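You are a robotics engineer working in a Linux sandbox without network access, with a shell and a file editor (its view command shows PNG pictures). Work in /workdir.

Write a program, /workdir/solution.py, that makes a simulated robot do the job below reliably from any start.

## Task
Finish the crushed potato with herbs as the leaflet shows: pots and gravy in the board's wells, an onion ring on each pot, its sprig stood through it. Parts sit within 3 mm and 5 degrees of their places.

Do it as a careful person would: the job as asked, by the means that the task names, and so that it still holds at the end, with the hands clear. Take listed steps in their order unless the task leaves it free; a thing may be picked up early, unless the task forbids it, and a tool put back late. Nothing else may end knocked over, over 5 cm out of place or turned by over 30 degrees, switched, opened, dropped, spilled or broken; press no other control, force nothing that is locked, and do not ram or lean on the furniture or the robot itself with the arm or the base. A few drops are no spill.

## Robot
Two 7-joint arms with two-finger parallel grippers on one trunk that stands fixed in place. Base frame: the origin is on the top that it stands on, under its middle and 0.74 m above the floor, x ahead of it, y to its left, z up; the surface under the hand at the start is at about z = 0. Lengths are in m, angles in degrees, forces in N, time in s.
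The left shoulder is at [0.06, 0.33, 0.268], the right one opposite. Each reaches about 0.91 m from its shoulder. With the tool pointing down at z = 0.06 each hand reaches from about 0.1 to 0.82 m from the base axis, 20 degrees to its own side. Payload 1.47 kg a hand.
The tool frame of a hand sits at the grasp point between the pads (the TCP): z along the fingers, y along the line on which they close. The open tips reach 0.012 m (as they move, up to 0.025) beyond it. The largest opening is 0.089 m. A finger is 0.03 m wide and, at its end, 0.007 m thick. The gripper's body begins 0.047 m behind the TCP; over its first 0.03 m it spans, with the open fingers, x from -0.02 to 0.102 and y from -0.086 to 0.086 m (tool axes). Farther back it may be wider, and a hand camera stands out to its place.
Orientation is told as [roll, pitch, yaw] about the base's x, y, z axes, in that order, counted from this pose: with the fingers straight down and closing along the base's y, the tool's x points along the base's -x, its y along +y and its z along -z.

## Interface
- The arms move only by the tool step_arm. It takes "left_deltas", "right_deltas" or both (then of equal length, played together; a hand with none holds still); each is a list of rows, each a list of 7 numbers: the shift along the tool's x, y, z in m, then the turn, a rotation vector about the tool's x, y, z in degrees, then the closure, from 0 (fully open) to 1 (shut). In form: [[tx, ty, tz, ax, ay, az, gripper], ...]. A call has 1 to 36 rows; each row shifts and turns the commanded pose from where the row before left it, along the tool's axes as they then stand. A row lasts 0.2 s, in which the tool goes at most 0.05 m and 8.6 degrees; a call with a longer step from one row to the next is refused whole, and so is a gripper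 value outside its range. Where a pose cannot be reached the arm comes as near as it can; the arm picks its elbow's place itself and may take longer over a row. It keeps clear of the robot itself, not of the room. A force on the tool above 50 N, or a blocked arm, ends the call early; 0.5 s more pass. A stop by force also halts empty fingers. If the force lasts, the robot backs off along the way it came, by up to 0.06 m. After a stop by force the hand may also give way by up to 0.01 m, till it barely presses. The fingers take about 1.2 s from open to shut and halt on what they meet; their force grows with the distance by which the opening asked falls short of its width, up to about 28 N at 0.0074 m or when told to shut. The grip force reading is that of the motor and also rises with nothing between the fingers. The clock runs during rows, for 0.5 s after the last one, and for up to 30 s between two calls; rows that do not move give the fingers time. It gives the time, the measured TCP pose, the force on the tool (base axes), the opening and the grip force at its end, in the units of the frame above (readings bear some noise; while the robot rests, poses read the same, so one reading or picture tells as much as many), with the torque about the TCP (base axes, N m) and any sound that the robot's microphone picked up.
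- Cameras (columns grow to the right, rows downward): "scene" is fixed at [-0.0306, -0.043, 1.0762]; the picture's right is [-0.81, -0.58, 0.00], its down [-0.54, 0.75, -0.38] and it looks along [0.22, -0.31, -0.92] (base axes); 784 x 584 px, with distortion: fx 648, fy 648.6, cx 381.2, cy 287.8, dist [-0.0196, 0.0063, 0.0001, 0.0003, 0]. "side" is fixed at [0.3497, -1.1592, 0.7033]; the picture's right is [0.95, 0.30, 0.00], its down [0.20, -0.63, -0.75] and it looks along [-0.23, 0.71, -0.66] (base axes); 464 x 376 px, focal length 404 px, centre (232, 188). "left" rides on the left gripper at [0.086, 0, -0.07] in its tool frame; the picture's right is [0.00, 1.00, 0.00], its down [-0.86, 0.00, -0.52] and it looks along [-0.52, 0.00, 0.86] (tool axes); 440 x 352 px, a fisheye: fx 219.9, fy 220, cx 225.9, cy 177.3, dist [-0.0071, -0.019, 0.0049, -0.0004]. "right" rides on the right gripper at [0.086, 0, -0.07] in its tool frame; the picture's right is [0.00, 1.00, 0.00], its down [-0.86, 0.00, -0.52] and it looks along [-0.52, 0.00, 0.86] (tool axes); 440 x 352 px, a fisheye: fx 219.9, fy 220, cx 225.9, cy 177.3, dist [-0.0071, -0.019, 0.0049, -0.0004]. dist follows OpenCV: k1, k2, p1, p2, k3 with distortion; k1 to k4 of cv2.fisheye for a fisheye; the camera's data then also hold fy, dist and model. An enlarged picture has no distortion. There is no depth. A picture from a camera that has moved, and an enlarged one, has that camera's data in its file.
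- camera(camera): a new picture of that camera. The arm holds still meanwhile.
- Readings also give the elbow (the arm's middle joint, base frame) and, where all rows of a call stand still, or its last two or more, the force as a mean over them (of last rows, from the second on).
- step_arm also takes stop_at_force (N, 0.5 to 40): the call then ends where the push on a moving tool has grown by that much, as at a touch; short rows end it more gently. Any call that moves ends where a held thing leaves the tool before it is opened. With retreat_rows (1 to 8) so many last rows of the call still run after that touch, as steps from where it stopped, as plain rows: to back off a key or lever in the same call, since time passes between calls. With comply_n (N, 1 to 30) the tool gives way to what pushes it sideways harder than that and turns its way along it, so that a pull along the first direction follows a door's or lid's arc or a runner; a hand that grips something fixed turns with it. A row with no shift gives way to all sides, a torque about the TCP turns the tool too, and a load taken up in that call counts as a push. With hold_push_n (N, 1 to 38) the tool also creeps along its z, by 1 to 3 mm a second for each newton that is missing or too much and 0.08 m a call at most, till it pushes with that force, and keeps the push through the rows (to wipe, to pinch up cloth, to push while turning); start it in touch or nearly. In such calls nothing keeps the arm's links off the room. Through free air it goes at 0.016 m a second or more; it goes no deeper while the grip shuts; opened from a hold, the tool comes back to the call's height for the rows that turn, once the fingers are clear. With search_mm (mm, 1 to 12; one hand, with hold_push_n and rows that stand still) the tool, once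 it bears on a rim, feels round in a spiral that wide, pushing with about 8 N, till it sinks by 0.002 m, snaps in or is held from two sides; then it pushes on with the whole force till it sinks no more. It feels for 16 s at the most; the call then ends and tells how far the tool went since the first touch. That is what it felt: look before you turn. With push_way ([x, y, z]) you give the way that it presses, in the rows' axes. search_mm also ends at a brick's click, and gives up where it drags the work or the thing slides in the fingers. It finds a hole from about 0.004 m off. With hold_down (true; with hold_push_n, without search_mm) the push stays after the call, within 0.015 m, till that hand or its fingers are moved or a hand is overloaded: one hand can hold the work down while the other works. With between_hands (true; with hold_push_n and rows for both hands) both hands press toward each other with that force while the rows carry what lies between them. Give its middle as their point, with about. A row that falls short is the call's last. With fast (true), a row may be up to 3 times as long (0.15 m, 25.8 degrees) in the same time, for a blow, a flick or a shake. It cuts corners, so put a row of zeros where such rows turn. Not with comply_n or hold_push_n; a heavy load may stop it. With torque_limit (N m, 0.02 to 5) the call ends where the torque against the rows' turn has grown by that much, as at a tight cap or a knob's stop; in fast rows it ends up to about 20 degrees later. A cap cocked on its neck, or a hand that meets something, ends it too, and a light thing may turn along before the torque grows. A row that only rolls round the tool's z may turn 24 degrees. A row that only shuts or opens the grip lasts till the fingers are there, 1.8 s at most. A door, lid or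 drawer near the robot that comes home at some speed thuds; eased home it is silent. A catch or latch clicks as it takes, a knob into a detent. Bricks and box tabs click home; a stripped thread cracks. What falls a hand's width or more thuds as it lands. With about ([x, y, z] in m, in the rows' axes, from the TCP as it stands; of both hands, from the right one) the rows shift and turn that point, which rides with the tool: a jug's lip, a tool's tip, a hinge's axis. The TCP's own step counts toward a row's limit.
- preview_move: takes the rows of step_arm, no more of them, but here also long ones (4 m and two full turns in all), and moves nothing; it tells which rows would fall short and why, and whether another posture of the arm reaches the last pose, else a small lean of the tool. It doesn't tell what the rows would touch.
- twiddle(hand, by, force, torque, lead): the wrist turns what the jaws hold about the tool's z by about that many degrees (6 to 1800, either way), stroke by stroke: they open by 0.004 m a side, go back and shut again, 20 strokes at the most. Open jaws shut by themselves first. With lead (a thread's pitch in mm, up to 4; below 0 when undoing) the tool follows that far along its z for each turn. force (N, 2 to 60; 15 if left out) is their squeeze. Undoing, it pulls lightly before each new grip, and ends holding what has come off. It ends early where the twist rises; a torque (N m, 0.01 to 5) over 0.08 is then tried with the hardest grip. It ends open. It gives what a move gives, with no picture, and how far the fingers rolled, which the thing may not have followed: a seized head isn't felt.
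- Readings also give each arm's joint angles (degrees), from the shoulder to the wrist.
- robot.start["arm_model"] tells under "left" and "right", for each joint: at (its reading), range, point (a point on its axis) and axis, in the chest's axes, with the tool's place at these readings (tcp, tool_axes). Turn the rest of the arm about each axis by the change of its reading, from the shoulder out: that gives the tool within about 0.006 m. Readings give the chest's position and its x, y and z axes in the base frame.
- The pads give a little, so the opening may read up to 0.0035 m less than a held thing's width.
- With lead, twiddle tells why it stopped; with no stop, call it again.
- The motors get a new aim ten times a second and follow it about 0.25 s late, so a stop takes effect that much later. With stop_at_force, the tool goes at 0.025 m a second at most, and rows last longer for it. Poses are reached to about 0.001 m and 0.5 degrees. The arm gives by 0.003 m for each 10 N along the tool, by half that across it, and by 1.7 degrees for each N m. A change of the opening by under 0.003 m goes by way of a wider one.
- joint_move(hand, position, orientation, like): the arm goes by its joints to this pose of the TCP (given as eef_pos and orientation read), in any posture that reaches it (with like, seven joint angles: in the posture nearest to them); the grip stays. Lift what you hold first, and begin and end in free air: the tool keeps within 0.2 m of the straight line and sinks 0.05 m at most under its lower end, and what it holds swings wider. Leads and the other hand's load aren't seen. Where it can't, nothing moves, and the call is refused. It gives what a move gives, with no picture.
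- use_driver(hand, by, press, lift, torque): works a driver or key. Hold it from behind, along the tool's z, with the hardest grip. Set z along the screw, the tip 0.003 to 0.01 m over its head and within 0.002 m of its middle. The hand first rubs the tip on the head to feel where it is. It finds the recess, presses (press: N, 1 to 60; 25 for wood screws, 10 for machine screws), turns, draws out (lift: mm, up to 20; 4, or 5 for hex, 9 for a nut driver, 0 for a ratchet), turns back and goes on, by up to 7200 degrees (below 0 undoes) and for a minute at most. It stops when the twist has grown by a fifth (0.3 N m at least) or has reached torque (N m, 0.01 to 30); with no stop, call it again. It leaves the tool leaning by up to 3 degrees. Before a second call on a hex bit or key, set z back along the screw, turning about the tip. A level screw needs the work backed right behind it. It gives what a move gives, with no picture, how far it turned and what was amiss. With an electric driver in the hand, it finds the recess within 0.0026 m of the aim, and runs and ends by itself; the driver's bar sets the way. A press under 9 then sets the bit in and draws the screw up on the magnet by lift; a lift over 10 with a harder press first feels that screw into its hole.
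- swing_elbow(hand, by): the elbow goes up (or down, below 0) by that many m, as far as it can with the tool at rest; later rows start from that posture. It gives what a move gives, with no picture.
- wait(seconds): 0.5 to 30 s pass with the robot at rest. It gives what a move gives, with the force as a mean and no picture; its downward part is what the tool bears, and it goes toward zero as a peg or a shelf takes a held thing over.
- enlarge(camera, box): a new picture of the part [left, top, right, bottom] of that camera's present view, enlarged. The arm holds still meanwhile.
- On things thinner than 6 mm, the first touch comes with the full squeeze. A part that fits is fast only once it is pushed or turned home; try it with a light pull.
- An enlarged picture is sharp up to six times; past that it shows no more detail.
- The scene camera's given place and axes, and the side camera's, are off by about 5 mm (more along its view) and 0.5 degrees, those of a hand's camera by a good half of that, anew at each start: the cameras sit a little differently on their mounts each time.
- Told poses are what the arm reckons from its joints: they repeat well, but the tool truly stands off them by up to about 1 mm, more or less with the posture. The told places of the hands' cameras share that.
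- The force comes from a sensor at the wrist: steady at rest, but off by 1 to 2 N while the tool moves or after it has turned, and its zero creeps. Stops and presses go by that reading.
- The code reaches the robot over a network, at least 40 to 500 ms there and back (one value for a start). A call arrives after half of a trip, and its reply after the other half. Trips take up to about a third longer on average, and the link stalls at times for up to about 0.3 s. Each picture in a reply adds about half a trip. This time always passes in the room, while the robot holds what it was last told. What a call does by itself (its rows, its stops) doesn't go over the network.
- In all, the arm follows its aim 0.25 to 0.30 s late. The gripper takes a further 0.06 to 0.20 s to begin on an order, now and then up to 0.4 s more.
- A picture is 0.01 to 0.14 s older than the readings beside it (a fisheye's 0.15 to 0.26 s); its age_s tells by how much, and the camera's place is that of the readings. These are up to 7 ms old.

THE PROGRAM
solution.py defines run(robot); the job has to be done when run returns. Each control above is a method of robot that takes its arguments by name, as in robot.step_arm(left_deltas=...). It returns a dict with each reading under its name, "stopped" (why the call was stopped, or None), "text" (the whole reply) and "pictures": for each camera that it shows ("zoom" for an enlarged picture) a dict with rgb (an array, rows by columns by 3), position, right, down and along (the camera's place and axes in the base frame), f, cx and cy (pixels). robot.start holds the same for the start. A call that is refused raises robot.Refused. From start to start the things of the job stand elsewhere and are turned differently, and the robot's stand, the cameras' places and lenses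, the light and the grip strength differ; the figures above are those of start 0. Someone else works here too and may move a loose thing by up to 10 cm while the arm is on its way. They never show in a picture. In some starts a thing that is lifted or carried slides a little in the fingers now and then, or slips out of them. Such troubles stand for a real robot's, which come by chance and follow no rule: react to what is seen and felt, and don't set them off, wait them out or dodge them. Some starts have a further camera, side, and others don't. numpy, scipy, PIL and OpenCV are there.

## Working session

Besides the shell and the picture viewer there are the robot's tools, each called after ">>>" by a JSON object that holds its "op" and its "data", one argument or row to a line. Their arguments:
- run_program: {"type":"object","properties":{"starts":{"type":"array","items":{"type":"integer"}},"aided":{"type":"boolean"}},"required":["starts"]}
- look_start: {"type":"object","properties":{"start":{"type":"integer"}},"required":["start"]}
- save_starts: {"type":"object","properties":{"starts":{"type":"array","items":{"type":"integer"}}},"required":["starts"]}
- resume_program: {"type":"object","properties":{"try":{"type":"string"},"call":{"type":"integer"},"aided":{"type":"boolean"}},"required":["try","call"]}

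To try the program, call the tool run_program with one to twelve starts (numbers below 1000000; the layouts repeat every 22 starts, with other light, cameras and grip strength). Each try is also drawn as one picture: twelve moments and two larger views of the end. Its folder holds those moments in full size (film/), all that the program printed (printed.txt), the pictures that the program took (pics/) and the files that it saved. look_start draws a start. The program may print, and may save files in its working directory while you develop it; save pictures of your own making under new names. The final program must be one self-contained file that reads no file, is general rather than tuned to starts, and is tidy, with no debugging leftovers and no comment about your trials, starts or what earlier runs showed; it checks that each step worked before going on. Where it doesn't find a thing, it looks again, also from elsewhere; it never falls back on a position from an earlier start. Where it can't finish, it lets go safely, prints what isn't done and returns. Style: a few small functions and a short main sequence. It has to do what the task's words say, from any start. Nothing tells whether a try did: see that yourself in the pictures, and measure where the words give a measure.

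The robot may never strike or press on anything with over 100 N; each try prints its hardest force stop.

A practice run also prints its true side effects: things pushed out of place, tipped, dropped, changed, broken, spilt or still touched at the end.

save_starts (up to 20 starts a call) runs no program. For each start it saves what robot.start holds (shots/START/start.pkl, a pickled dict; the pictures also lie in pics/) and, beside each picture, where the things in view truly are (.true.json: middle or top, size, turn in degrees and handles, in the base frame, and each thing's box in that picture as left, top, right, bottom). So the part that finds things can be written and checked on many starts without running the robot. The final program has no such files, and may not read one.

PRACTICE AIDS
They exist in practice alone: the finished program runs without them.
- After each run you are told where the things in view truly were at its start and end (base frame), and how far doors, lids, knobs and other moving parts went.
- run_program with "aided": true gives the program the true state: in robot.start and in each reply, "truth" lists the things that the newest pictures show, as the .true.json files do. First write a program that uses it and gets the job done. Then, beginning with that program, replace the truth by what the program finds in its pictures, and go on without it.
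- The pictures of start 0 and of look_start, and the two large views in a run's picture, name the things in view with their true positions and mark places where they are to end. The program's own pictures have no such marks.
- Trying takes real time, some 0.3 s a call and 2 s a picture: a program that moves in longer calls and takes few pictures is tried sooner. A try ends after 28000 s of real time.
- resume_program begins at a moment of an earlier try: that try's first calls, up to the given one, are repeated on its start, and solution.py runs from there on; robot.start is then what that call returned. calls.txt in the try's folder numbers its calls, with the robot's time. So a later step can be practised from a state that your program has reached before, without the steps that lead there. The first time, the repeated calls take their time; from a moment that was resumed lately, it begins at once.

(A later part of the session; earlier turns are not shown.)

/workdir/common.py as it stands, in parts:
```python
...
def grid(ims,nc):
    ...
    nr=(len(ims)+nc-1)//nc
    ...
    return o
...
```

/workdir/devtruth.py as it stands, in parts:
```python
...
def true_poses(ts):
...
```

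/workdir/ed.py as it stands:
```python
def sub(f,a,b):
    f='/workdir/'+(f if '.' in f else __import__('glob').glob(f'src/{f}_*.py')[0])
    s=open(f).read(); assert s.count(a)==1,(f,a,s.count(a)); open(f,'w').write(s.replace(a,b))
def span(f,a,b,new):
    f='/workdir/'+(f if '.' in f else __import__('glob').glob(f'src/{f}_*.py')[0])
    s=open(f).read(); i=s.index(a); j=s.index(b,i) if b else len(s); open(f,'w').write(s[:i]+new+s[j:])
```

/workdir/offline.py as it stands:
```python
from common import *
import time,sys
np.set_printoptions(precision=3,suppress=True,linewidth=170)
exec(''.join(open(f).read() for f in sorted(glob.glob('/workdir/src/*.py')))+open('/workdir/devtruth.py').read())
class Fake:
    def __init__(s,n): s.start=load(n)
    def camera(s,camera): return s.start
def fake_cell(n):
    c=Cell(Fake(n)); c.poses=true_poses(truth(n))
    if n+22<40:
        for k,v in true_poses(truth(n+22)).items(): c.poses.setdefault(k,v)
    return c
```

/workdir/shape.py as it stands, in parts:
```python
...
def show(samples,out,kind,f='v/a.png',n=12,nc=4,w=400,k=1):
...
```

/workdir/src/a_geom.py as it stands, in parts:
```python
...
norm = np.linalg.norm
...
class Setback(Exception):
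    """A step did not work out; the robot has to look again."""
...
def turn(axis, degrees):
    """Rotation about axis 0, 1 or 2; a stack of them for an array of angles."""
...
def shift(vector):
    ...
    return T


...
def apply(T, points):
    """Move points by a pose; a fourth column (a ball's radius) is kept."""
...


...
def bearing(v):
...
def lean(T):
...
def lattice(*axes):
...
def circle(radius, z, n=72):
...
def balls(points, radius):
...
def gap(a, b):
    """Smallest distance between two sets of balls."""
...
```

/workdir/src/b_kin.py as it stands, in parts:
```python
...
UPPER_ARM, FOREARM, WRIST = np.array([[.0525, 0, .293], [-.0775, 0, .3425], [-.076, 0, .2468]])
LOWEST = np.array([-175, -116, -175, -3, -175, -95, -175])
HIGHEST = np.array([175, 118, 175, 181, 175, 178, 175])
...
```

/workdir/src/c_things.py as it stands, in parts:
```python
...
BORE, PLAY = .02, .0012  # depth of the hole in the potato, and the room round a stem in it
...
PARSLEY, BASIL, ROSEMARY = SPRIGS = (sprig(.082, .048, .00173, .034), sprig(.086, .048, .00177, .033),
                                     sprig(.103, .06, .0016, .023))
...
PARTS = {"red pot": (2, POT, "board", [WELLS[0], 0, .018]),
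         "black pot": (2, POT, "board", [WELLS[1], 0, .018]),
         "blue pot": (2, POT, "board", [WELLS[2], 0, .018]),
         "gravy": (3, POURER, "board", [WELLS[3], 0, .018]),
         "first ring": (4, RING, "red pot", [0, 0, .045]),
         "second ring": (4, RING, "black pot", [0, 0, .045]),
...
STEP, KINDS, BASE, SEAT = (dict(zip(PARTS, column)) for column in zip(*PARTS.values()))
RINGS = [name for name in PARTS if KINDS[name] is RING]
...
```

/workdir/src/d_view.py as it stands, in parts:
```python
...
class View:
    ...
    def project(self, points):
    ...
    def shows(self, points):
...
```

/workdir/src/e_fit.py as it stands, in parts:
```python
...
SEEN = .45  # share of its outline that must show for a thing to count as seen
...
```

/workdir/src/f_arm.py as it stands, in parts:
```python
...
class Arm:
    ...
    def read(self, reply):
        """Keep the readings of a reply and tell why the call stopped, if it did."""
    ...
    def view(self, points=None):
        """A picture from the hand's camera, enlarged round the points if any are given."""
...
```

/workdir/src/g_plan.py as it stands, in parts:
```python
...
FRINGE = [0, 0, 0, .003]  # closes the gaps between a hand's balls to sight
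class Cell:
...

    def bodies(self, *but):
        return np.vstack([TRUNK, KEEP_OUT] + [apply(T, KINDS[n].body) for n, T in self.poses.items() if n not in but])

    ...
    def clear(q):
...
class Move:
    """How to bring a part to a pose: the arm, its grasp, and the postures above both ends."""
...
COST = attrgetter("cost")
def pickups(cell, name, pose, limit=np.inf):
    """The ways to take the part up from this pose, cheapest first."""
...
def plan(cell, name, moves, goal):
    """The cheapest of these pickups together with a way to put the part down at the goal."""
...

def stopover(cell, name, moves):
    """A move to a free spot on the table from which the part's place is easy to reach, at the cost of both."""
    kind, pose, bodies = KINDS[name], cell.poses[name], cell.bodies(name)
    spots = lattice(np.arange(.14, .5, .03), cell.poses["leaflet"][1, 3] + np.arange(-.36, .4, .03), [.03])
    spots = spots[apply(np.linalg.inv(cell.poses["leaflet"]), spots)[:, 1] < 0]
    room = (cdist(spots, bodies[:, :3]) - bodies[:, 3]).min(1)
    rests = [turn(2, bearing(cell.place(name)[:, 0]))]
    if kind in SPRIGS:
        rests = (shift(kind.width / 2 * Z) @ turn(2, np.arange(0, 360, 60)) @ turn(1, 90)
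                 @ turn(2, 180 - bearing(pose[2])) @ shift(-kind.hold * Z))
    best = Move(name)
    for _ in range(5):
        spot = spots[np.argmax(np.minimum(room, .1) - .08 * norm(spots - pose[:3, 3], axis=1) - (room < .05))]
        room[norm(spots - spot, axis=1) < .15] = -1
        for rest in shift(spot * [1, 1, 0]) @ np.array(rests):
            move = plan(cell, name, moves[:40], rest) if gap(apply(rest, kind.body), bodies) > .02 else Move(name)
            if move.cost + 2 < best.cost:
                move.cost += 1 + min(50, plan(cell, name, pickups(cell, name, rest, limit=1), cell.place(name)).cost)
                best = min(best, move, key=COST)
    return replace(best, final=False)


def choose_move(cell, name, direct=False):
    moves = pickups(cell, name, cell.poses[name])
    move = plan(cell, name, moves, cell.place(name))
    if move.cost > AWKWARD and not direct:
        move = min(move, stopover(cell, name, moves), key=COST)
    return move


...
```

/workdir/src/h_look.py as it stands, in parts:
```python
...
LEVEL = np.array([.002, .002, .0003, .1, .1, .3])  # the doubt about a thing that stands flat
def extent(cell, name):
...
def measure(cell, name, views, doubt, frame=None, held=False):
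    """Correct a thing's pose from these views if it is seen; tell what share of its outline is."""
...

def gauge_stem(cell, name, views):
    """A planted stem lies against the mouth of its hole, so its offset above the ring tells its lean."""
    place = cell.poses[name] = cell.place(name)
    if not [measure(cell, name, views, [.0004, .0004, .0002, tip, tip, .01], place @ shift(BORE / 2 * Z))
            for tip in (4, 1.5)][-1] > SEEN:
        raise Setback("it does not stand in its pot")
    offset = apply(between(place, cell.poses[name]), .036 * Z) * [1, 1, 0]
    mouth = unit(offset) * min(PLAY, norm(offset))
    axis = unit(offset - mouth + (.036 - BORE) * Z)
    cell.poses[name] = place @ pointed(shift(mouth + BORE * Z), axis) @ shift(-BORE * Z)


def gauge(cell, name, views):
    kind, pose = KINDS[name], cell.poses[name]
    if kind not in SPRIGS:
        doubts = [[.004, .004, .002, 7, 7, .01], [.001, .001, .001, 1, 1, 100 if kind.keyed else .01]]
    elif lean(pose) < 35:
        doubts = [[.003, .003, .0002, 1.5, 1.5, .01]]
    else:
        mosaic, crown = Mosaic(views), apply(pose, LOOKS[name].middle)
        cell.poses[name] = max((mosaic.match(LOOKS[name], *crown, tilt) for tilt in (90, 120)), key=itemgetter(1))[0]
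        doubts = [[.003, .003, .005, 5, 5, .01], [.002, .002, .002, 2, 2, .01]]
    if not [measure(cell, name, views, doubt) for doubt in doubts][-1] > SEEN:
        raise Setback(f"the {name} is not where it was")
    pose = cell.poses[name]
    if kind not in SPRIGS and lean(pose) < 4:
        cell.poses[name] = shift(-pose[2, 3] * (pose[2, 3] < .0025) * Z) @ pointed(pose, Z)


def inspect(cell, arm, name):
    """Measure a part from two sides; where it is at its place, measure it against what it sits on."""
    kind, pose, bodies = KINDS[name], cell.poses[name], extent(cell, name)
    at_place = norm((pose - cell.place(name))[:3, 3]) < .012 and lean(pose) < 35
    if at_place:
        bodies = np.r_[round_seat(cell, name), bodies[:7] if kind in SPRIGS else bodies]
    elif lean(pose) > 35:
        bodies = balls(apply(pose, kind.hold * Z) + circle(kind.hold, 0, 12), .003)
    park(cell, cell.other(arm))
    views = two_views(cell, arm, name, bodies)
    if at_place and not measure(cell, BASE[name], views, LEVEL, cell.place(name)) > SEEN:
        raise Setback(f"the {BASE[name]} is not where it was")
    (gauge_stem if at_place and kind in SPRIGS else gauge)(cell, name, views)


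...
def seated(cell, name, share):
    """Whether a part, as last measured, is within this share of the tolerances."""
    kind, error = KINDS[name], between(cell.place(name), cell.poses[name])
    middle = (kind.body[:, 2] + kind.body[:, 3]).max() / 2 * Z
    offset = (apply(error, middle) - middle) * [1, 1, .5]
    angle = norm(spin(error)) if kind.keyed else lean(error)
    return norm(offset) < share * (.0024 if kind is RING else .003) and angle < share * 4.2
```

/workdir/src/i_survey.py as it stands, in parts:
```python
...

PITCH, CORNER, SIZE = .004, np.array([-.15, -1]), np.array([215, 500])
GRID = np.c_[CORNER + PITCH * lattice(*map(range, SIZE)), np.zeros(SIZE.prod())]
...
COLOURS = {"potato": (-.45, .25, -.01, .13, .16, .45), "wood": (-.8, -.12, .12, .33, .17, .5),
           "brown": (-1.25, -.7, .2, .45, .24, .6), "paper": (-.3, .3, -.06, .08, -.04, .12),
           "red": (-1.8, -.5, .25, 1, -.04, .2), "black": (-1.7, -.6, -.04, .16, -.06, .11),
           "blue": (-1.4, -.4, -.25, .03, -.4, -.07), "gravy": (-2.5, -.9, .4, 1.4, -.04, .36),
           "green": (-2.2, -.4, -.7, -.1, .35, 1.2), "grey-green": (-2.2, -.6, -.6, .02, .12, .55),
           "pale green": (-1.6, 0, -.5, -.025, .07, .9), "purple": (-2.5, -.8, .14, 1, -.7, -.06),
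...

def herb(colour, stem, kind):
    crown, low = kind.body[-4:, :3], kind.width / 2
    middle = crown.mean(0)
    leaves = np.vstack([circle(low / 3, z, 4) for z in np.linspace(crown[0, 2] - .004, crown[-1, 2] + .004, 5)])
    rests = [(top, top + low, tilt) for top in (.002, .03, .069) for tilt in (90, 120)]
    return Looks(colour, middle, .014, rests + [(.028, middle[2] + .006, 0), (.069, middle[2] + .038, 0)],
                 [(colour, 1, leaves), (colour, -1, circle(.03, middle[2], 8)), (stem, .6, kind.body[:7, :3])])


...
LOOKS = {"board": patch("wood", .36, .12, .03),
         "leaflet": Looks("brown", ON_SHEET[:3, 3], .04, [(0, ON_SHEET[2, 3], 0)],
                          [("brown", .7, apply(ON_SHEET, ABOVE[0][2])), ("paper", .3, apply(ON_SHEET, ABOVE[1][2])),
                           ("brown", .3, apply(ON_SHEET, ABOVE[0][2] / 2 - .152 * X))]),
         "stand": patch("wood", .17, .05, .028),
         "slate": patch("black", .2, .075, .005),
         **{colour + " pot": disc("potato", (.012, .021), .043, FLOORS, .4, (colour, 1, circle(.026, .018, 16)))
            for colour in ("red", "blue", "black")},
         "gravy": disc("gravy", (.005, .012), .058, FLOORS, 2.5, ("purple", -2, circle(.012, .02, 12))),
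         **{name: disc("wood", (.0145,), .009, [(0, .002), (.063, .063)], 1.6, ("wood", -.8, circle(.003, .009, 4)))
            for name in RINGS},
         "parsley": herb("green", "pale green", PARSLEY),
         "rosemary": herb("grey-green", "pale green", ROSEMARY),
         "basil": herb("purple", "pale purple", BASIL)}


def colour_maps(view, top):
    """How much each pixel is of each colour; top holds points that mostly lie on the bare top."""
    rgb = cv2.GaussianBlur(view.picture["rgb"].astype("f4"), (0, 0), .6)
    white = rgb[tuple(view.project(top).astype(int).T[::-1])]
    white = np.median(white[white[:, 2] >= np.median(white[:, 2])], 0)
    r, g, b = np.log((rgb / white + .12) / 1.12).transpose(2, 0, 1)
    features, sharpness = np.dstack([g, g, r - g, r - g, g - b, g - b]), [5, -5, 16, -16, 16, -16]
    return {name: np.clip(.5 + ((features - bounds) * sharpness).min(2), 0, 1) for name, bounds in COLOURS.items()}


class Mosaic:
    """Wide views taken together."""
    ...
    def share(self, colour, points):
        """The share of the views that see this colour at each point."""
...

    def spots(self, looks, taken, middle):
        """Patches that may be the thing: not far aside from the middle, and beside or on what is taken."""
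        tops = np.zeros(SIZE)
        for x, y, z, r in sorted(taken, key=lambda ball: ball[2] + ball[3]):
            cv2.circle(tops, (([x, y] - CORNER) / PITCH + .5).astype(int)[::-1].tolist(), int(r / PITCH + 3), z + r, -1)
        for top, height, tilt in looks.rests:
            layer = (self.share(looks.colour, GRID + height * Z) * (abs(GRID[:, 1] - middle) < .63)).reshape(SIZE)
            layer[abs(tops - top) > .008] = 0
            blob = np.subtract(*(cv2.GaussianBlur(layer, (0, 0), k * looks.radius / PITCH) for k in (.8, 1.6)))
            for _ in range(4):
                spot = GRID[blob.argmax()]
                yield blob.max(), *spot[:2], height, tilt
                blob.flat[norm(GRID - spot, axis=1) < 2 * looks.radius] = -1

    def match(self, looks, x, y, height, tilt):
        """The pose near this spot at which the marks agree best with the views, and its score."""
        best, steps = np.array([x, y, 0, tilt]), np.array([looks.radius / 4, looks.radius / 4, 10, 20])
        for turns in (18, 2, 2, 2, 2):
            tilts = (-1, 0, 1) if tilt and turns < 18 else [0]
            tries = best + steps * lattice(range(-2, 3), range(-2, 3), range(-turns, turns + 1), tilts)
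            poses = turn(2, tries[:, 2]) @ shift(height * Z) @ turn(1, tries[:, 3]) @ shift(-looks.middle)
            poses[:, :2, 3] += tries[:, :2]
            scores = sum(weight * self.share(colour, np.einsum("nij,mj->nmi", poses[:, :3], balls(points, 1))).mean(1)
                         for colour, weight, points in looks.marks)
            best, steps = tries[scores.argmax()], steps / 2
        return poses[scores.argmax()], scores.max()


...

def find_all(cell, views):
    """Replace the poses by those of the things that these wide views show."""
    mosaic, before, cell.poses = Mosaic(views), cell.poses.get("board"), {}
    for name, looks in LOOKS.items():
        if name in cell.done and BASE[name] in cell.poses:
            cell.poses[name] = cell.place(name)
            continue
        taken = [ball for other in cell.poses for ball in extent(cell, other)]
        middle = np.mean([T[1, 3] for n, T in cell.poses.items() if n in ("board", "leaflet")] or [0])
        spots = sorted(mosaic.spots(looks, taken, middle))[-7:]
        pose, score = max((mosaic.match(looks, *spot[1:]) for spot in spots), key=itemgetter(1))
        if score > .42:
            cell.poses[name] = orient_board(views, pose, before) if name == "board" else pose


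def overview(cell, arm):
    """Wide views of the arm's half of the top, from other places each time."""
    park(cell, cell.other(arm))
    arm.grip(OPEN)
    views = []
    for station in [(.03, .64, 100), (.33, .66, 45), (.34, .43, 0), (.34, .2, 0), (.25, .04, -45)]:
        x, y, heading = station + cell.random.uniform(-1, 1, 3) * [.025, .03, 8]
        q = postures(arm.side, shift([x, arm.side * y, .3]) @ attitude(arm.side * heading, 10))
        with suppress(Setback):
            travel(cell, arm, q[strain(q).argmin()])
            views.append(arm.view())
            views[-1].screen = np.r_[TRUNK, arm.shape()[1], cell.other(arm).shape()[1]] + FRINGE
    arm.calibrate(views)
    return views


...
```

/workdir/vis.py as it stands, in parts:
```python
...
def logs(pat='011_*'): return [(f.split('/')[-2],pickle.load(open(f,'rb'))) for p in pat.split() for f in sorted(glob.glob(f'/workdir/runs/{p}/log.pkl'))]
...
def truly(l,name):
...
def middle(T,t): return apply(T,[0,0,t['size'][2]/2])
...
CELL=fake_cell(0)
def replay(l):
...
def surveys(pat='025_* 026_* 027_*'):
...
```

View /workdir/o.png

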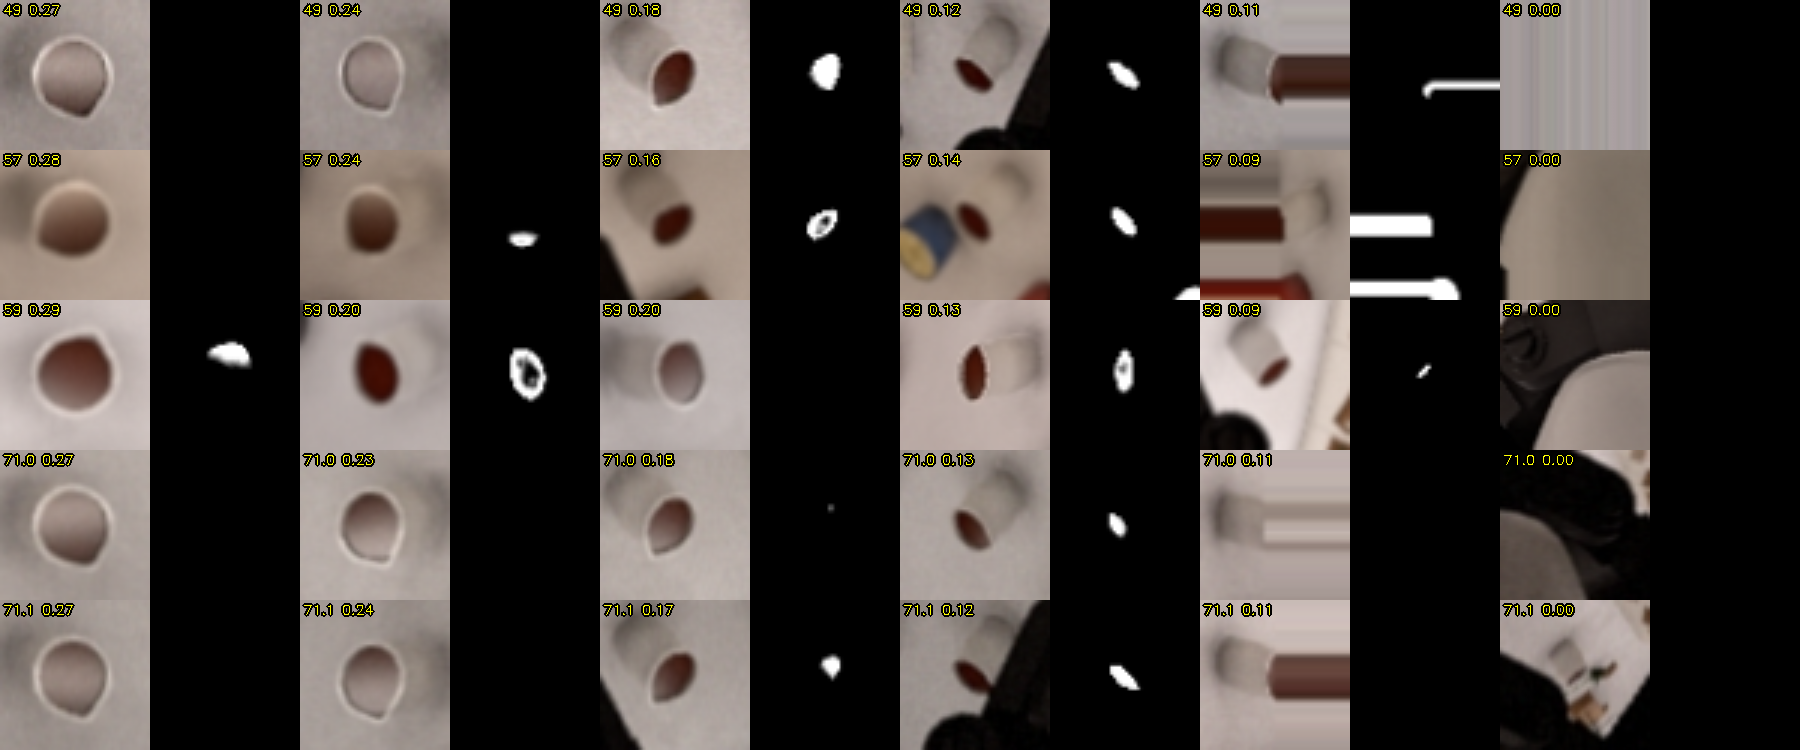

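```bash
cd /workdir && cat > t.py <<'EOF'
exec(open('vis.py').read())
import matplotlib;matplotlib.use('Agg');import matplotlib.pyplot as plt
def colour_maps(view, top):
    rgb = cv2.GaussianBlur(view.picture["rgb"].astype("f4"), (0, 0), .6)
    white = rgb[tuple(view.project(top).astype(int).T[::-1])]
    white = np.median(white[white[:, 2] >= np.median(white[:, 2])], 0)
    r, g, b = np.log((rgb / white + .12) / 1.12).transpose(2, 0, 1)
    return np.dstack([g,r-g,g-b])
A=[];B=[]
for n,l in surveys():
    if n[:2]=='69' and n not in('69.0','69.3'): continue
    vs=replay(l);t=truly(l,'gravy');p=np.array([*t['centre'][:2],t['centre'][2]+.028]);M=Mosaic(vs)
    for v,m in zip(vs,M.maps):
        for out,P in (A,p+circle(.008,0,4)),(B,p+circle(.027,0,4)):
            if v.shows(P).all() and norm(v.eye-p)<.55: out+=[m[int(y+.5),int(x+.5)] for x,y in v.project(P)]
A,B=np.array(A),np.array(B)
f,ax=plt.subplots(1,2,figsize=(14,6))
for D,c in (B,'c'),(A,'r'):
    ax[0].plot(D[:,1],D[:,0],c+'.',ms=3);ax[1].plot(D[:,1],D[:,2],c+'.',ms=3)
for a in ax:a.grid()
plt.tight_layout();plt.savefig('o.png')
EOF
python t.py
```

```text
Traceback (most recent call last):
  File "/workdir/t.py", line 2, in <module>
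    import matplotlib;matplotlib.use('Agg');import matplotlib.pyplot as plt
    ^^^^^^^^^^^^^^^^^
ModuleNotFoundError: No module named 'matplotlib'
```

View /workdir/o.png

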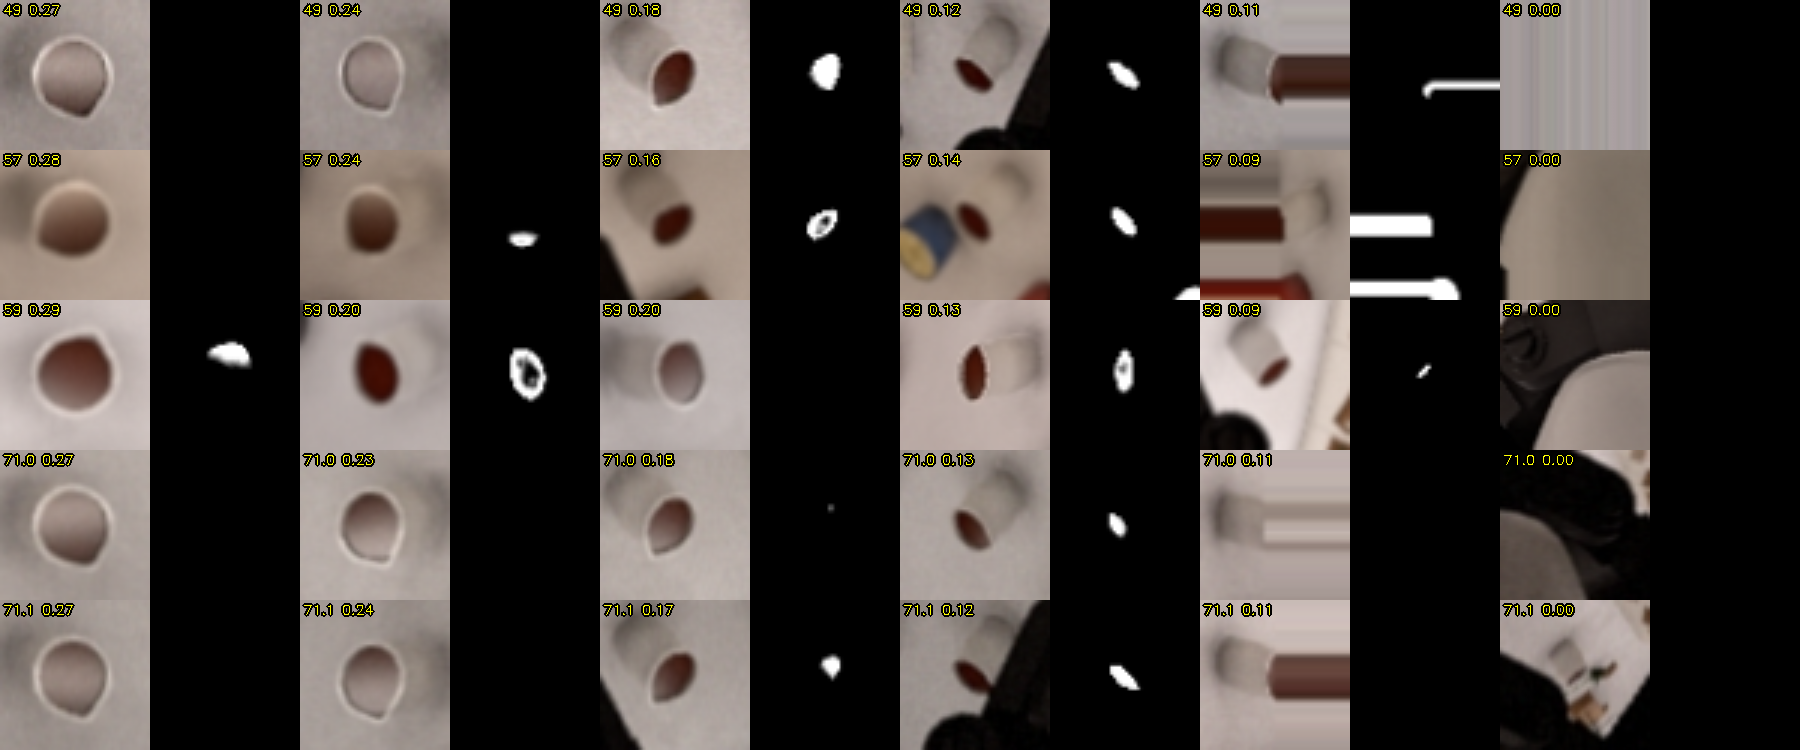

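```bash
cd /workdir && python - <<'EOF'
from ed import *
sub('t.py',"import matplotlib;matplotlib.use('Agg');import matplotlib.pyplot as plt\n","")
span('t.py',"f,ax=plt",None,'''for lo,hi in zip([-1,.02,.04,.06,.1,.2,.3,.45,.7,1],[.02,.04,.06,.1,.2,.3,.45,.7,1,3]):
    print(lo,hi,end=': ')
    for D in A,B:
        d=D[(D[:,1]>lo)&(D[:,1]<=hi)];print(len(d),*([np.percentile(d[:,k],[3,50,97]).round(2) for k in(0,2)] if len(d) else []),end=' | ')
    print()
''')
EOF
python t.py
```

```text
-1 0.02: 3 [-0.22 -0.02  0.01] [-0.02  0.    0.  ] | 409 [-0.27 -0.05  0.07] [-0.02 -0.    0.03] | 
0.02 0.04: 15 [-0.36 -0.17 -0.05] [-0.04 -0.01  0.02] | 49 [-0.73 -0.21 -0.07] [-0.    0.02  0.04] | 
0.04 0.06: 22 [-0.35 -0.15 -0.08] [-0.03  0.01  0.03] | 18 [-2.08 -0.34 -0.18] [0.01 0.04 0.07] | 
0.06 0.1: 26 [-0.47 -0.29 -0.18] [-0.02  0.02  0.05] | 7 [-0.46 -0.24 -0.18] [0.03 0.08 0.12] | 
0.1 0.2: 43 [-1.03 -0.56 -0.35] [-0.01  0.06  0.11] | 19 [-1.17 -0.52 -0.31] [0.07 0.14 0.21] | 
0.2 0.3: 27 [-1.23 -0.87 -0.71] [0.04 0.09 0.17] | 21 [-0.95 -0.6  -0.42] [0.23 0.29 0.38] | 
0.3 0.45: 28 [-1.3  -1.09 -0.92] [0.07 0.13 0.23] | 1 [-0.83 -0.83 -0.83] [0.41 0.41 0.41] | 
0.45 0.7: 80 [-1.74 -1.52 -1.27] [0.11 0.22 0.32] | 0 | 
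0.7 1: 273 [-2.08 -1.88 -1.59] [0.08 0.21 0.36] | 0 | 
1 3: 19 [-2.15 -2.06 -1.94] [0.04 0.13 0.25] | 0 | 
```

```bash
cd /workdir && python - <<'EOF'
from ed import *
sub('i','''"blue": (-1.4, -.4, -.25, .03, -.4, -.07), "gravy": (-2.5, -.9, .4, 1.4, -.04, .36),
''','''"gravy": [(-2.5, -.9, .35, 1.4, .04, .38), (-1.3, 0, .035, .45, -.04, .16)],  # dull or glaring
           "blue": (-1.4, -.4, -.25, .03, -.4, -.07),
''')
sub('i','''    return {name: np.clip(.5 + ((features - bounds) * sharpness).min(2), 0, 1) for name, bounds in COLOURS.items()}
''','''    return {name: np.clip(.5 + ((features - np.reshape(bounds, (-1, 1, 1, 6))) * sharpness).min(3).max(0), 0, 1)
            for name, bounds in COLOURS.items()}
''')
sub('i','''FLOORS, 2.5, ("purple", -2, circle(.012, .02, 12))),''','''FLOORS, 1.2),''')
sub('i','''    def spots(self''','''    def erase(self, colour, bodies):
        for view, maps in zip(self.views, self.maps):
            for *centre, r in bodies[view.shows(bodies[:, :3])]:
                size = 3 + int(view.picture["f"] * r / norm(centre - view.eye))
                cv2.circle(maps[colour], view.project(centre).astype(int).tolist(), size, 0, -1)

    def spots(self''')
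sub('i','''            poses = turn(2, tries[:, 2])''','''            tries[:, 3] = np.clip(tries[:, 3], tilt - 12, tilt + 12)
            poses = turn(2, tries[:, 2])''')
sub('i','''        return poses[scores.argmax()], scores.max()
''','''        return poses[scores.argmax()], scores.max() - .002 * tilt
''')
sub('i','''[(colour, 1, leaves), (colour, -1, circle(.03, middle[2], 8)), (stem, .6, kind.body[:7, :3])]''','''[(colour, 1.2, leaves), (colour, -1.2, circle(.03, middle[2], 8)), (stem, .6, kind.body[:7, :3])]''')
sub('i','''if name == "board" else pose
''','''if name == "board" else pose
            if name in MIMICS:
                mosaic.erase(MIMICS[name], extent(cell, name))
''')
sub('i','''"pale purple", BASIL)}
''','''"pale purple", BASIL)}
MIMICS = {"red pot": "gravy", "parsley": "grey-green"}  # what shows in the colour of a thing sought later
''')
EOF
cat > sv.py <<'EOF'
exec(open('vis.py').read())
DEBUG={};_m=Mosaic.match
def match(s,looks,*a): r=_m(s,looks,*a);DEBUG.setdefault([k for k in LOOKS if LOOKS[k] is looks][0],[]).append(r[::-1]);return r
Mosaic.match=match
orient_board=lambda v,p,b:p
S=[s for s in surveys(*sys.argv[2:3]) if s[0] not in('69.4','69.5','69.6','69.7','69.8')]
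if len(sys.argv)>3: S=[s for s in S if s[0] in sys.argv[3].split()]
for n,l in S[int(sys.argv[1])::2]:
    vs=replay(l);P=true_poses(l['truth']);t=time.time();DEBUG.clear()
    if '.' not in n:
        for v in vs: v.screen=v.screen+FRINGE
    find_all(CELL,vs);out=[]
    for k,M in DEBUG.items():
        m=LOOKS[k].middle;Q=[P[r] for r in RINGS] if k in RINGS else [P[k]]
        d=lambda T:min(norm(apply(T,m)-apply(q,m)) for q in Q)
        s,T=max(M,key=lambda a:a[0]);f,F=max([(a,b) for a,b in M if d(b)>.02]+[(0,T)],key=lambda a:a[0]);T=CELL.poses.get(k,T)
        ang=np.degrees(np.arccos(min(1,T[:3,2]@P[k][:3,2]))) if k in PARTS else abs((bearing(T[:,0])-bearing(P[k][:,0])+90)%(360 if k in('leaflet',) else 180)-90)
        near=min(P,key=lambda o:gap(balls([apply(F,m)],0),apply(P[o],KINDS[o].body)))
        if s<.55 or f>.65*s and k!='leaflet' or d(T)>.006 or ang>(20 if k in PARTS else 2): out.append(k+' %2d/%2d %d,%d'%(100*s,100*f,1e3*d(T),ang)+(f' ({near} z{1e3*apply(F,m)[2]:.0f})' if f>.65*s else ''))
    print(n,'|'.join(out),flush=True)
EOF
cat > sv.sh <<'EOF'
cd /workdir; export OMP_NUM_THREADS=1; python sv.py 0 "$@" > s0.txt 2>&1 & python sv.py 1 "$@" > s1.txt 2>&1; wait; sort -n s0.txt s1.txt
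EOF
time bash sv.sh
```

```text
44 third ring 86/13 6,0
45 
46 
47 third ring 51/16 5,0|basil 73/ 0 2,54
48 parsley 114/88 2,2 (rosemary z71)|basil 97/ 0 2,42
49 stand 72/48 1,0 (stand z28)|parsley 103/68 2,1 (rosemary z71)
50 parsley 118/63 3,44
51 black pot 68/49 3,0 (third ring z43)|parsley 92/92 209,90 (rosemary z71)|rosemary 54/54 213,88 (parsley z14)
52 basil 99/66 4,1 (basil z19)
53 stand 78/52 1,0 (stand z28)|parsley 102/72 2,4 (rosemary z71)
54 parsley 113/86 2,1 (rosemary z71)
55 parsley 129/86 4,2 (rosemary z71)
56 parsley 77/41 5,52|basil 105/18 4,42
57 parsley 98/71 3,1 (rosemary z71)
58 stand 74/49 2,0 (stand z28)|parsley 100/70 3,2 (rosemary z71)|basil 109/ 0 2,45
59 
60 black pot 68/66 1,0 (third ring z43)|basil 97/ 0 2,43
61 basil 130/69 6,6
62 black pot 60/50 2,0 (first ring z43)|parsley 100/65 5,6 (rosemary z71)
63 stand 75/49 1,0 (stand z28)
64 parsley 90/68 4,87 (rosemary z71)
65 black pot 77/63 1,0 (second ring z43)|parsley 109/95 2,1 (rosemary z71)
66.0 
66.1 red pot 14/14 179,0 (first ring z61)|blue pot 18/ 5 8,0|black pot 34/34 443,0 (leaflet z43)|gravy 61/40 3,0 (leaflet z58)|first ring  9/ 9 241,0 (leaflet z72)|second ring  9/ 9 241,0 (leaflet z72)|third ring  9/ 9 241,0 (leaflet z72)|parsley 54/54 382,0 (rosemary z71)|rosemary 33/33 381,0 (parsley z88)|basil 37/37 43,0 (second ring z73)
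66.2 red pot 21/14 9,0 (red pot z73)|blue pot 11/11 29,0 (blue pot z61)|black pot 23/23 461,0 (leaflet z43)|gravy 53/35 3,0 (red pot z76)|first ring 18/18 478,0 (leaflet z11)|second ring 18/18 478,0 (leaflet z11)|third ring 18/18 478,0 (leaflet z11)|parsley 51/51 44,0 (red pot z71)|rosemary 46/46 32,0 (rosemary z88)|basil 27/27 33,0 (second ring z73)
67.0 
67.1 red pot 21/21 180,0 (second ring z61)|blue pot 15/ 7 15,0|black pot 16/16 89,0 (second ring z61)|gravy 57/37 12,0 (leaflet z58)|first ring 10/10 244,0 (leaflet z72)|second ring 10/10 244,0 (leaflet z72)|third ring 10/10 244,0 (leaflet z72)|parsley 60/60 44,0 (red pot z71)
68.0 rosemary 89/37 6,0
68.1 red pot 50/34 12,0 (black pot z43)
69.0 black pot 70/59 1,0 (leaflet z43)|third ring 49/13 5,0|basil 77/ 0 3,56
69.1 black pot 69/62 1,0 (leaflet z43)|third ring 49/22 4,0|basil 85/ 0 2,55
69.2 red pot 16/16 181,0 (first ring z61)|blue pot 11/ 8 3,0 (second ring z61)|black pot 32/32 447,0 (leaflet z43)|gravy 43/35 9,0 (leaflet z58)|first ring 12/12 282,0 (leaflet z72)|second ring 12/12 282,0 (leaflet z72)|third ring 12/12 282,0 (leaflet z72)|parsley 69/69 378,0 (rosemary z71)|rosemary 24/24 386,0 (parsley z88)|basil 75/ 7 2,57
69.3 board 53/29 2,0|red pot 12/12 180,0 (rosemary z61)|blue pot  9/ 8 0,0 (second ring z61)|black pot 47/47 495,0 (leaflet z43)|gravy 49/27 8,0|first ring 14/14 283,0 (leaflet z72)|second ring 14/14 283,0 (leaflet z72)|third ring 14/14 283,0 (leaflet z72)|parsley 73/73 185,0 (first ring z71)|rosemary 22/22 181,0 (parsley z88)
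69.9 board 52/31 2,0|red pot 11/11 181,0 (rosemary z61)|blue pot  9/ 7 0,0 (leaflet z43)|black pot 35/35 454,0 (leaflet z43)|gravy 50/35 10,0 (red pot z76)|first ring 19/19 438,0 (leaflet z11)|second ring 19/19 438,0 (leaflet z11)|third ring 19/19 438,0 (leaflet z11)|parsley 73/73 183,0 (first ring z71)|rosemary 25/25 241,132 (board z41)|basil 69/69 35,0 (second ring z73)
70.0 parsley 114/75 2,2 (rosemary z71)|basil 79/ 0 2,43
70.1 red pot 36/35 1,0 (black pot z43)|parsley 114/76 2,2 (rosemary z71)
71.0 
71.1 board 51/51 66,0 (blue pot z30)|red pot 45/45 180,0 (blue pot z61)|blue pot 32/32 88,0 (black pot z61)|black pot 33/31 1,0 (red pot z61)
71.2 red pot 43/43 180,0 (blue pot z61)|blue pot 33/33 177,0 (red pot z61)|black pot 35/33 4,0 (red pot z61)
71.3 stand 73/49 1,0 (stand z28)|red pot 47/47 180,0 (blue pot z61)|blue pot 32/32 176,0 (red pot z61)|black pot 32/32 3,0 (red pot z61)
real	8m38.496s
user	16m25.615s
sys	0m31.103s
```

```bash
cd /workdir && python - <<'EOF'
from ed import *
span('t.py',"A=[];B=[]",None,'''for n,l in surveys():
    if '.' in n and n[-1]!='0': continue
    vs=replay(l);P=true_poses(l['truth']);M=Mosaic(vs);print(n,end=' ')
    for k in 'parsley','rosemary':
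        p=apply(P[k],LOOKS[k].marks[0][2]);out=[]
        for v,m in zip(vs,M.maps):
            if v.shows(p).all() and norm(v.eye-p[0])<.5: out+=[m[int(y+.5),int(x+.5)] for x,y in v.project(p)]
        print(*(100*np.percentile(out,[20,80],axis=0)).T.astype(int),end=' | ')
    print()
''')
EOF
python t.py
```

```text
44 [-149 -119] [-37 -22] [43 67] | [-138  -99] [-26  -7] [24 41] | 
45 [-133  -80] [-35 -21] [67 85] | [-142 -121] [-27 -14] [32 54] | 
46 [-140  -95] [-31 -14] [36 71] | [-141  -99] [-27   2] [30 46] | 
47 [-156 -103] [-35 -21] [44 80] | [-153 -101] [-30  -3] [27 52] | 
48 [-164  -87] [-33 -16] [38 70] | [-149 -105] [-30  -4] [33 47] | 
49 [-136  -92] [-36 -17] [44 74] | [-156 -119] [-25 -15] [36 45] | 
50 [-123  -96] [-35 -16] [47 80] | [-132  -99] [-21  -9] [24 45] | 
51 [-141  -86] [-30 -13] [31 64] | [-150 -108] [-32  -2] [35 52] | 
52 [-156  -99] [-35 -17] [34 65] | [-144  -98] [-22   4] [29 45] | 
53 [-154  -81] [-27 -12] [34 76] | [-146  -96] [-30   7] [24 47] | 
54 [-136  -82] [-39 -22] [51 76] | [-157 -111] [-32   3] [30 47] | 
55 [-142  -78] [-41 -21] [59 82] | [-150 -105] [-31  -3] [31 53] | 
56 Traceback (most recent call last):
  File "/workdir/t.py", line 15, in <module>
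    print(*(100*np.percentile(out,[20,80],axis=0)).T.astype(int),end=' | ')
                ~~~~~~~~~~~~~^^^^^^^^^^^^^^^^^^^^
    return _quantile_unchecked(
        a, q, axis, out, overwrite_input, method, keepdims, weights)
    return _ureduce(a,
                    func=_quantile_ureduce_func,
    ...<5 lines>...
                    overwrite_input=overwrite_input,
                    method=method)
    r = func(a, **kwargs)
    result = _quantile(arr,
                       quantiles=q,
    ...<2 lines>...
                       out=out,
                       weights=wgt)
    slices_having_nans = np.isnan(arr[-1, ...])
                                  ~~~^^^^^^^^^
IndexError: index -1 is out of bounds for axis 0 with size 0
```

```bash
cd /workdir && cat > t.py <<'EOF'
exec(open('vis.py').read())
for n,l in surveys('027_*'):
    if n not in '66.1 67.1 68.1 69.1 69.3 70.1 71.1 71.2'.split()[int(sys.argv[1])::2]: continue
    vs=replay(l);out=[];t=time.time()
    for k in CELL.poses:
        if k=='leaflet': continue
        tr=truly(l,k);e=norm(middle(CELL.poses[k],tr)-tr['centre'])
        out.append('%s %.2f%s'%(k[:5],measure(CELL,k,vs,LEVEL),'(off %d)'%(1e3*e) if e>.006 else ''))
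    print(n,*out,int(time.time()-t))
EOF
export OMP_NUM_THREADS=1; python t.py 0 & python t.py 1; wait
```

```text
67.1 board 0.64 stand 0.53 slate 0.65 red p 0.41 blue  0.37 black 0.36 gravy 0.33 first 0.60 secon 0.69 third 0.65 parsl 0.16(off 7) rosem 0.48 basil 0.35(off 22) 14
69.1 board 0.71 stand 0.69 slate 0.81 red p 0.51 blue  0.50 black 0.58 gravy 0.25 first 0.65 secon 0.60 third 0.36 parsl 0.55 rosem 0.28(off 143) basil 0.38(off 18) 18
70.1 board 0.69 stand 0.51 slate 0.65 red p 0.44 blue  0.50 black 0.53 gravy 0.18 first 0.60 secon 0.68 third 0.36 parsl 0.33 rosem 0.19 basil 0.15(off 22) 16
71.2 board 0.62 stand 0.71 slate 0.80 red p 0.48 blue  0.63 black 0.55 gravy 0.12(off 253) first 0.58 secon 0.59 third 0.63 parsl 0.51 rosem 0.43 basil 0.37 13
66.1 board 0.56 stand 0.55 slate 0.63 red p 0.40 blue  0.41 black 0.42 gravy 0.39 first 0.53 secon 0.61 third 0.57 parsl 0.23(off 25) rosem 0.43 basil 0.37 14
68.1 board 0.70 stand 0.67 slate 0.72 red p 0.40 blue  0.58 black 0.58 gravy 0.24 first 0.64 secon 0.74 third 0.38 parsl 0.32 rosem 0.29 basil 0.55 20
69.3 board 0.55 stand 0.63 slate 0.74 red p 0.25 blue  0.44 black 0.43 gravy 0.33 first 0.61 secon 0.61 third 0.62 parsl 0.06 rosem 0.40 basil 0.23(off 24) 17
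71.1 board 0.19(off 66) stand 0.76 slate 0.78 red p 0.09(off 66) blue  0.10(off 66) black 0.09(off 66) gravy 0.14(off 166) first 0.70 secon 0.72 third 0.64 parsl 0.43 rosem 0.40 basil 0.33 12
```

```bash
cd /workdir && cat > t.py <<'EOF'
exec(open('vis.py').read())
for n,l in surveys('027_*'):
    if n not in '69.1 69.3 71.1 66.1'.split(): continue
    vs=replay(l);P=true_poses(l['truth']);M=Mosaic(vs)
    def sc(k,T): return [round(w*M.share(c,apply(T,p)).mean(),2).item() for c,w,p in LOOKS[k].marks]
    print(n,'board',P['board'][:2,3],sc('board',P['board']))
    for s in M.spots(LOOKS['board'],[],0):
        T,q=M.match(LOOKS['board'],*s[1:]);print('   ',np.round(s[:3],3),T[:2,3],sc('board',T))
    for k in 'red pot','black pot','blue pot': print(k,sc(k,P[k]))
    tk=[b for o in('board','leaflet','stand','slate') for b in apply(P[o],KINDS[o].body)]
    for s in sorted(M.spots(LOOKS['black pot'],tk,P['board'][1,3]))[-7:]:
        T,q=M.match(LOOKS['black pot'],*s[1:])
        if q>.3: print('   ',T[:3,3],sc('black pot',T))
EOF
python t.py
```

```text
66.1 board [ 0.232 -0.28 ] [0.54, -0.0]
    [ 0.125  0.238 -0.272] [ 0.234 -0.28 ] [0.58, -0.0]
    [ 0.066  0.266 -0.512] [ 0.253 -0.495] [0.34, -0.06]
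    [0.035 0.354 0.548] [0.352 0.608] [0.14, -0.0]
    [ 0.015  0.234 -0.032] [ 0.234 -0.122] [0.34, -0.03]
red pot [0.03, -0.0, 0.07]
black pot [0.05, -0.0, 0.01]
blue pot [0.05, -0.0, 0.04]
    [ 0.653 -0.108  0.   ] [0.04, -0.02, 0.33]
69.1 board [0.257 0.05 ] [0.77, -0.0]
    [0.213 0.258 0.052] [0.256 0.048] [0.78, -0.0]
    [ 0.068  0.322 -0.18 ] [ 0.26  -0.103] [0.46, -0.06]
    [0.027 0.25  0.292] [0.254 0.206] [0.48, -0.05]
    [ 0.008  0.418 -0.4  ] [ 0.386 -0.31 ] [0.15, -0.0]
red pot [0.32, -0.0, 0.49]
black pot [0.36, -0.0, 0.32]
blue pot [0.33, -0.0, 0.33]
    [0.211 0.399 0.   ] [0.32, -0.0, 0.0]
    [0.409 0.044 0.   ] [0.32, -0.0, 0.05]
    [0.404 0.167 0.   ] [0.36, -0.0, 0.33]
69.3 board [0.257 0.05 ] [0.51, -0.01]
    [0.128 0.262 0.056] [0.258 0.052] [0.54, -0.0]
    [ 0.072  0.326 -0.176] [ 0.29  -0.153] [0.31, -0.08]
    [0.012 0.254 0.296] [0.254 0.187] [0.32, -0.03]
    [0.012 0.706 0.204] [0.691 0.26 ] [0.06, -0.0]
red pot [0.04, -0.0, 0.06]
black pot [0.08, -0.0, 0.01]
blue pot [0.06, -0.0, 0.02]
    [0.689 0.333 0.   ] [0.03, -0.01, 0.46]
    [0.704 0.162 0.   ] [0.03, -0.04, 0.33]
    [0.707 0.196 0.   ] [0.05, -0.03, 0.3]
    [0.706 0.288 0.   ] [0.06, -0.01, 0.42]
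71.1 board [ 0.226 -0.337] [0.65, -0.01]
    [ 0.144  0.214 -0.272] [ 0.214 -0.272] [0.55, -0.04]
    [ 0.073  0.258 -0.508] [ 0.254 -0.493] [0.38, -0.08]
    [0.061 0.398 0.524] [0.43  0.522] [0.2, -0.0]
    [ 0.002  0.706 -0.184] [ 0.638 -0.28 ] [0.05, -0.0]
red pot [0.3, -0.0, 0.04]
black pot [0.32, -0.01, 0.01]
blue pot [0.31, -0.02, 0.05]
    [ 0.247 -0.458  0.018] [0.31, -0.0, 0.0]
    [ 0.231 -0.371  0.018] [0.32, -0.01, 0.01]
    [ 0.217 -0.283  0.03 ] [0.29, -0.01, 0.13]
    [ 0.215 -0.284  0.018] [0.32, -0.02, 0.07]
```

```bash
cd /workdir && python - <<'EOF'
from ed import *
sub('b',"LOWEST = np.array([-175, -116,","LOWEST = np.array([-175, -80,")
sub('i',"np.array([215, 500])","np.array([198, 500])")
sub('i','"green": (-2.2, -.4, -.7, -.1, .35, 1.2), "grey-green": (-2.2, -.6, -.6, .02, .12, .55),','"green": (-2.2, -.4, -.7, -.1, .52, 1.2), "grey-green": (-2.2, -.6, -.6, .02, .12, .55),')
sub('i',"def herb(colour, stem, kind):","def herb(colour, weight, stem, kind):")
sub('i',"[(colour, 1.2, leaves), (colour, -1.2,","[(colour, weight, leaves), (colour, -weight,")
sub('i','herb("green", ','herb("green", 2, ');sub('i','herb("grey-green", ','herb("grey-green", 1.3, ');sub('i','herb("purple", ','herb("purple", 1.3, ')
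sub('i','''FLOORS, .4, (colour, 1, circle(.026, .018, 16)))
''','''FLOORS, .4, ("black", -1, circle(.018, .043, 12)),
                                  (colour, .6, circle(.026, .018, 16)), (colour, .6, circle(.027, .033, 16)))
''')
span('i',"        best, steps = np.array([x, y, 0, tilt])","            scores = sum(",'''        best, steps = np.array([0, 0, 0, tilt]), np.array([looks.radius / 4, looks.radius / 4, 10, 12])
        for turns in (18, 2, 2, 2, 2):
            tilts = (-1, 0, 1) if tilt and turns < 18 else [0]
            tries = best + steps * lattice(range(-2, 3), range(-2, 3), range(-turns, turns + 1), tilts)
            poses = turn(1, tries[:, 3]) @ shift(-looks.middle)
            poses[:, :2, 3] += tries[:, :2]
            poses = shift([x, y, height]) @ turn(2, tries[:, 2]) @ poses
''')
span('i',"def find_all(","def overview(",'''def find_all(cell, views):
    """Replace the poses by those that these wide views show.

    Parts in their places hide each other, so they go with what they sit on until seen elsewhere or from nearby.
    """
    placed = [name for name in PARTS if cell.is_placed(name)]
    mosaic, before, cell.poses = Mosaic(views), cell.poses.get("board"), {}
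    for name, looks in LOOKS.items():
        if name not in cell.done:
            taken = [ball for other in cell.poses if other != name for ball in extent(cell, other)]
            middle = np.mean([T[1, 3] for n, T in cell.poses.items() if n in ("board", "leaflet")] or [0])
            spots = sorted(mosaic.spots(looks, taken, middle))[-7:]
            pose, score = max((mosaic.match(looks, *spot[1:]) for spot in spots), key=itemgetter(1))
            if score > .42:
                cell.poses[name] = orient_board(views, pose, before) if name == "board" else pose
        if name == "board" and name in cell.poses:
            for part in placed:
                cell.poses[part] = cell.place(part)
        if name in MIMICS and name in cell.poses:
            mosaic.erase(MIMICS[name], extent(cell, name))


''')
sub('g','''    def bodies(self, *but):''','''    def is_placed(self, name):
        """Whether the part was last known to stand at its place, however exactly."""
        return name in self.done or ({name, BASE[name]} <= set(self.poses) and lean(self.poses[name]) < 35
                                     and norm((self.poses[name] - self.place(name))[:3, 3]) < .012)

    def bodies(self, *but):''')
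sub('h',"at_place = norm((pose - cell.place(name))[:3, 3]) < .012 and lean(pose) < 35","at_place = cell.is_placed(name)")
span('h',"def gauge_stem(","def gauge(",'''def gauge_stem(cell, name, views):
    """A planted stem tips about the middle of its hole, so its offset above the ring tells its lean."""
    place = cell.poses[name] = cell.place(name)
    if not [measure(cell, name, views, [.0004, .0004, .0002, tip, tip, .01], place @ shift(BORE / 2 * Z))
            for tip in (4, 1.5)][-1] > SEEN:
        raise Setback(f"the {name} does not stand in its pot")


''')
sub('h',"share * 4.2","share * 4.5")
span('g',"def stopover(","def choose_move(",'''def free_spots(cell, name):
    """A few spots on the top, well apart, that have room round them and are near the part."""
    bodies, here = cell.bodies(name), cell.poses[name][:3, 3]
    spots = lattice(np.arange(.14, .5, .03), cell.poses["leaflet"][1, 3] + np.arange(-.36, .4, .03), [0])
    spots = spots[apply(np.linalg.inv(cell.poses["leaflet"]), spots)[:, 1] < 0]
    room = (cdist(spots + .03 * Z, bodies[:, :3]) - bodies[:, 3]).min(1)
    for _ in range(5):
        best = np.argmax(np.minimum(room, .1) - .08 * norm(spots - here, axis=1) - (room < .05))
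        if room[best] >= .05:
            yield shift(spots[best])
        room[norm(spots - spots[best], axis=1) < .15] = -1


def stopover(cell, name, moves):
    """A move to a free spot from which the part's place is easy to reach, at the cost of both."""
    kind, bodies, best = KINDS[name], cell.bodies(name), Move(name)
    rests = turn(2, [bearing(cell.place(name)[:, 0])])
    if kind in SPRIGS:
        rests = (shift(kind.width / 2 * Z) @ turn(2, np.arange(0, 360, 60)) @ turn(1, 90)
                 @ turn(2, 180 - bearing(cell.poses[name][2])) @ shift(-kind.hold * Z))
    for spot in free_spots(cell, name):
        for rest in spot @ rests:
            move = plan(cell, name, moves[:40], rest) if gap(apply(rest, kind.body), bodies) > .02 else Move(name)
            if move.cost + 2 < best.cost:
                move.cost += 1 + min(50, plan(cell, name, pickups(cell, name, rest, limit=1), cell.place(name)).cost)
                best = min(best, move, key=COST)
    return replace(best, final=False)


''')
EOF
cat > t.py <<'EOF'
exec(open('vis.py').read())
(n,L),=logs('027_start71')
print([(l['t'],v[0]['opening']) for l in L for v in l['views'] if l['t']>770 and v[0]['hand']=='right'])
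EOF
python t.py
```

```text
[(777.4, 0.0037), (794.8, 0.0037), (805.3, 0.0037)]
```

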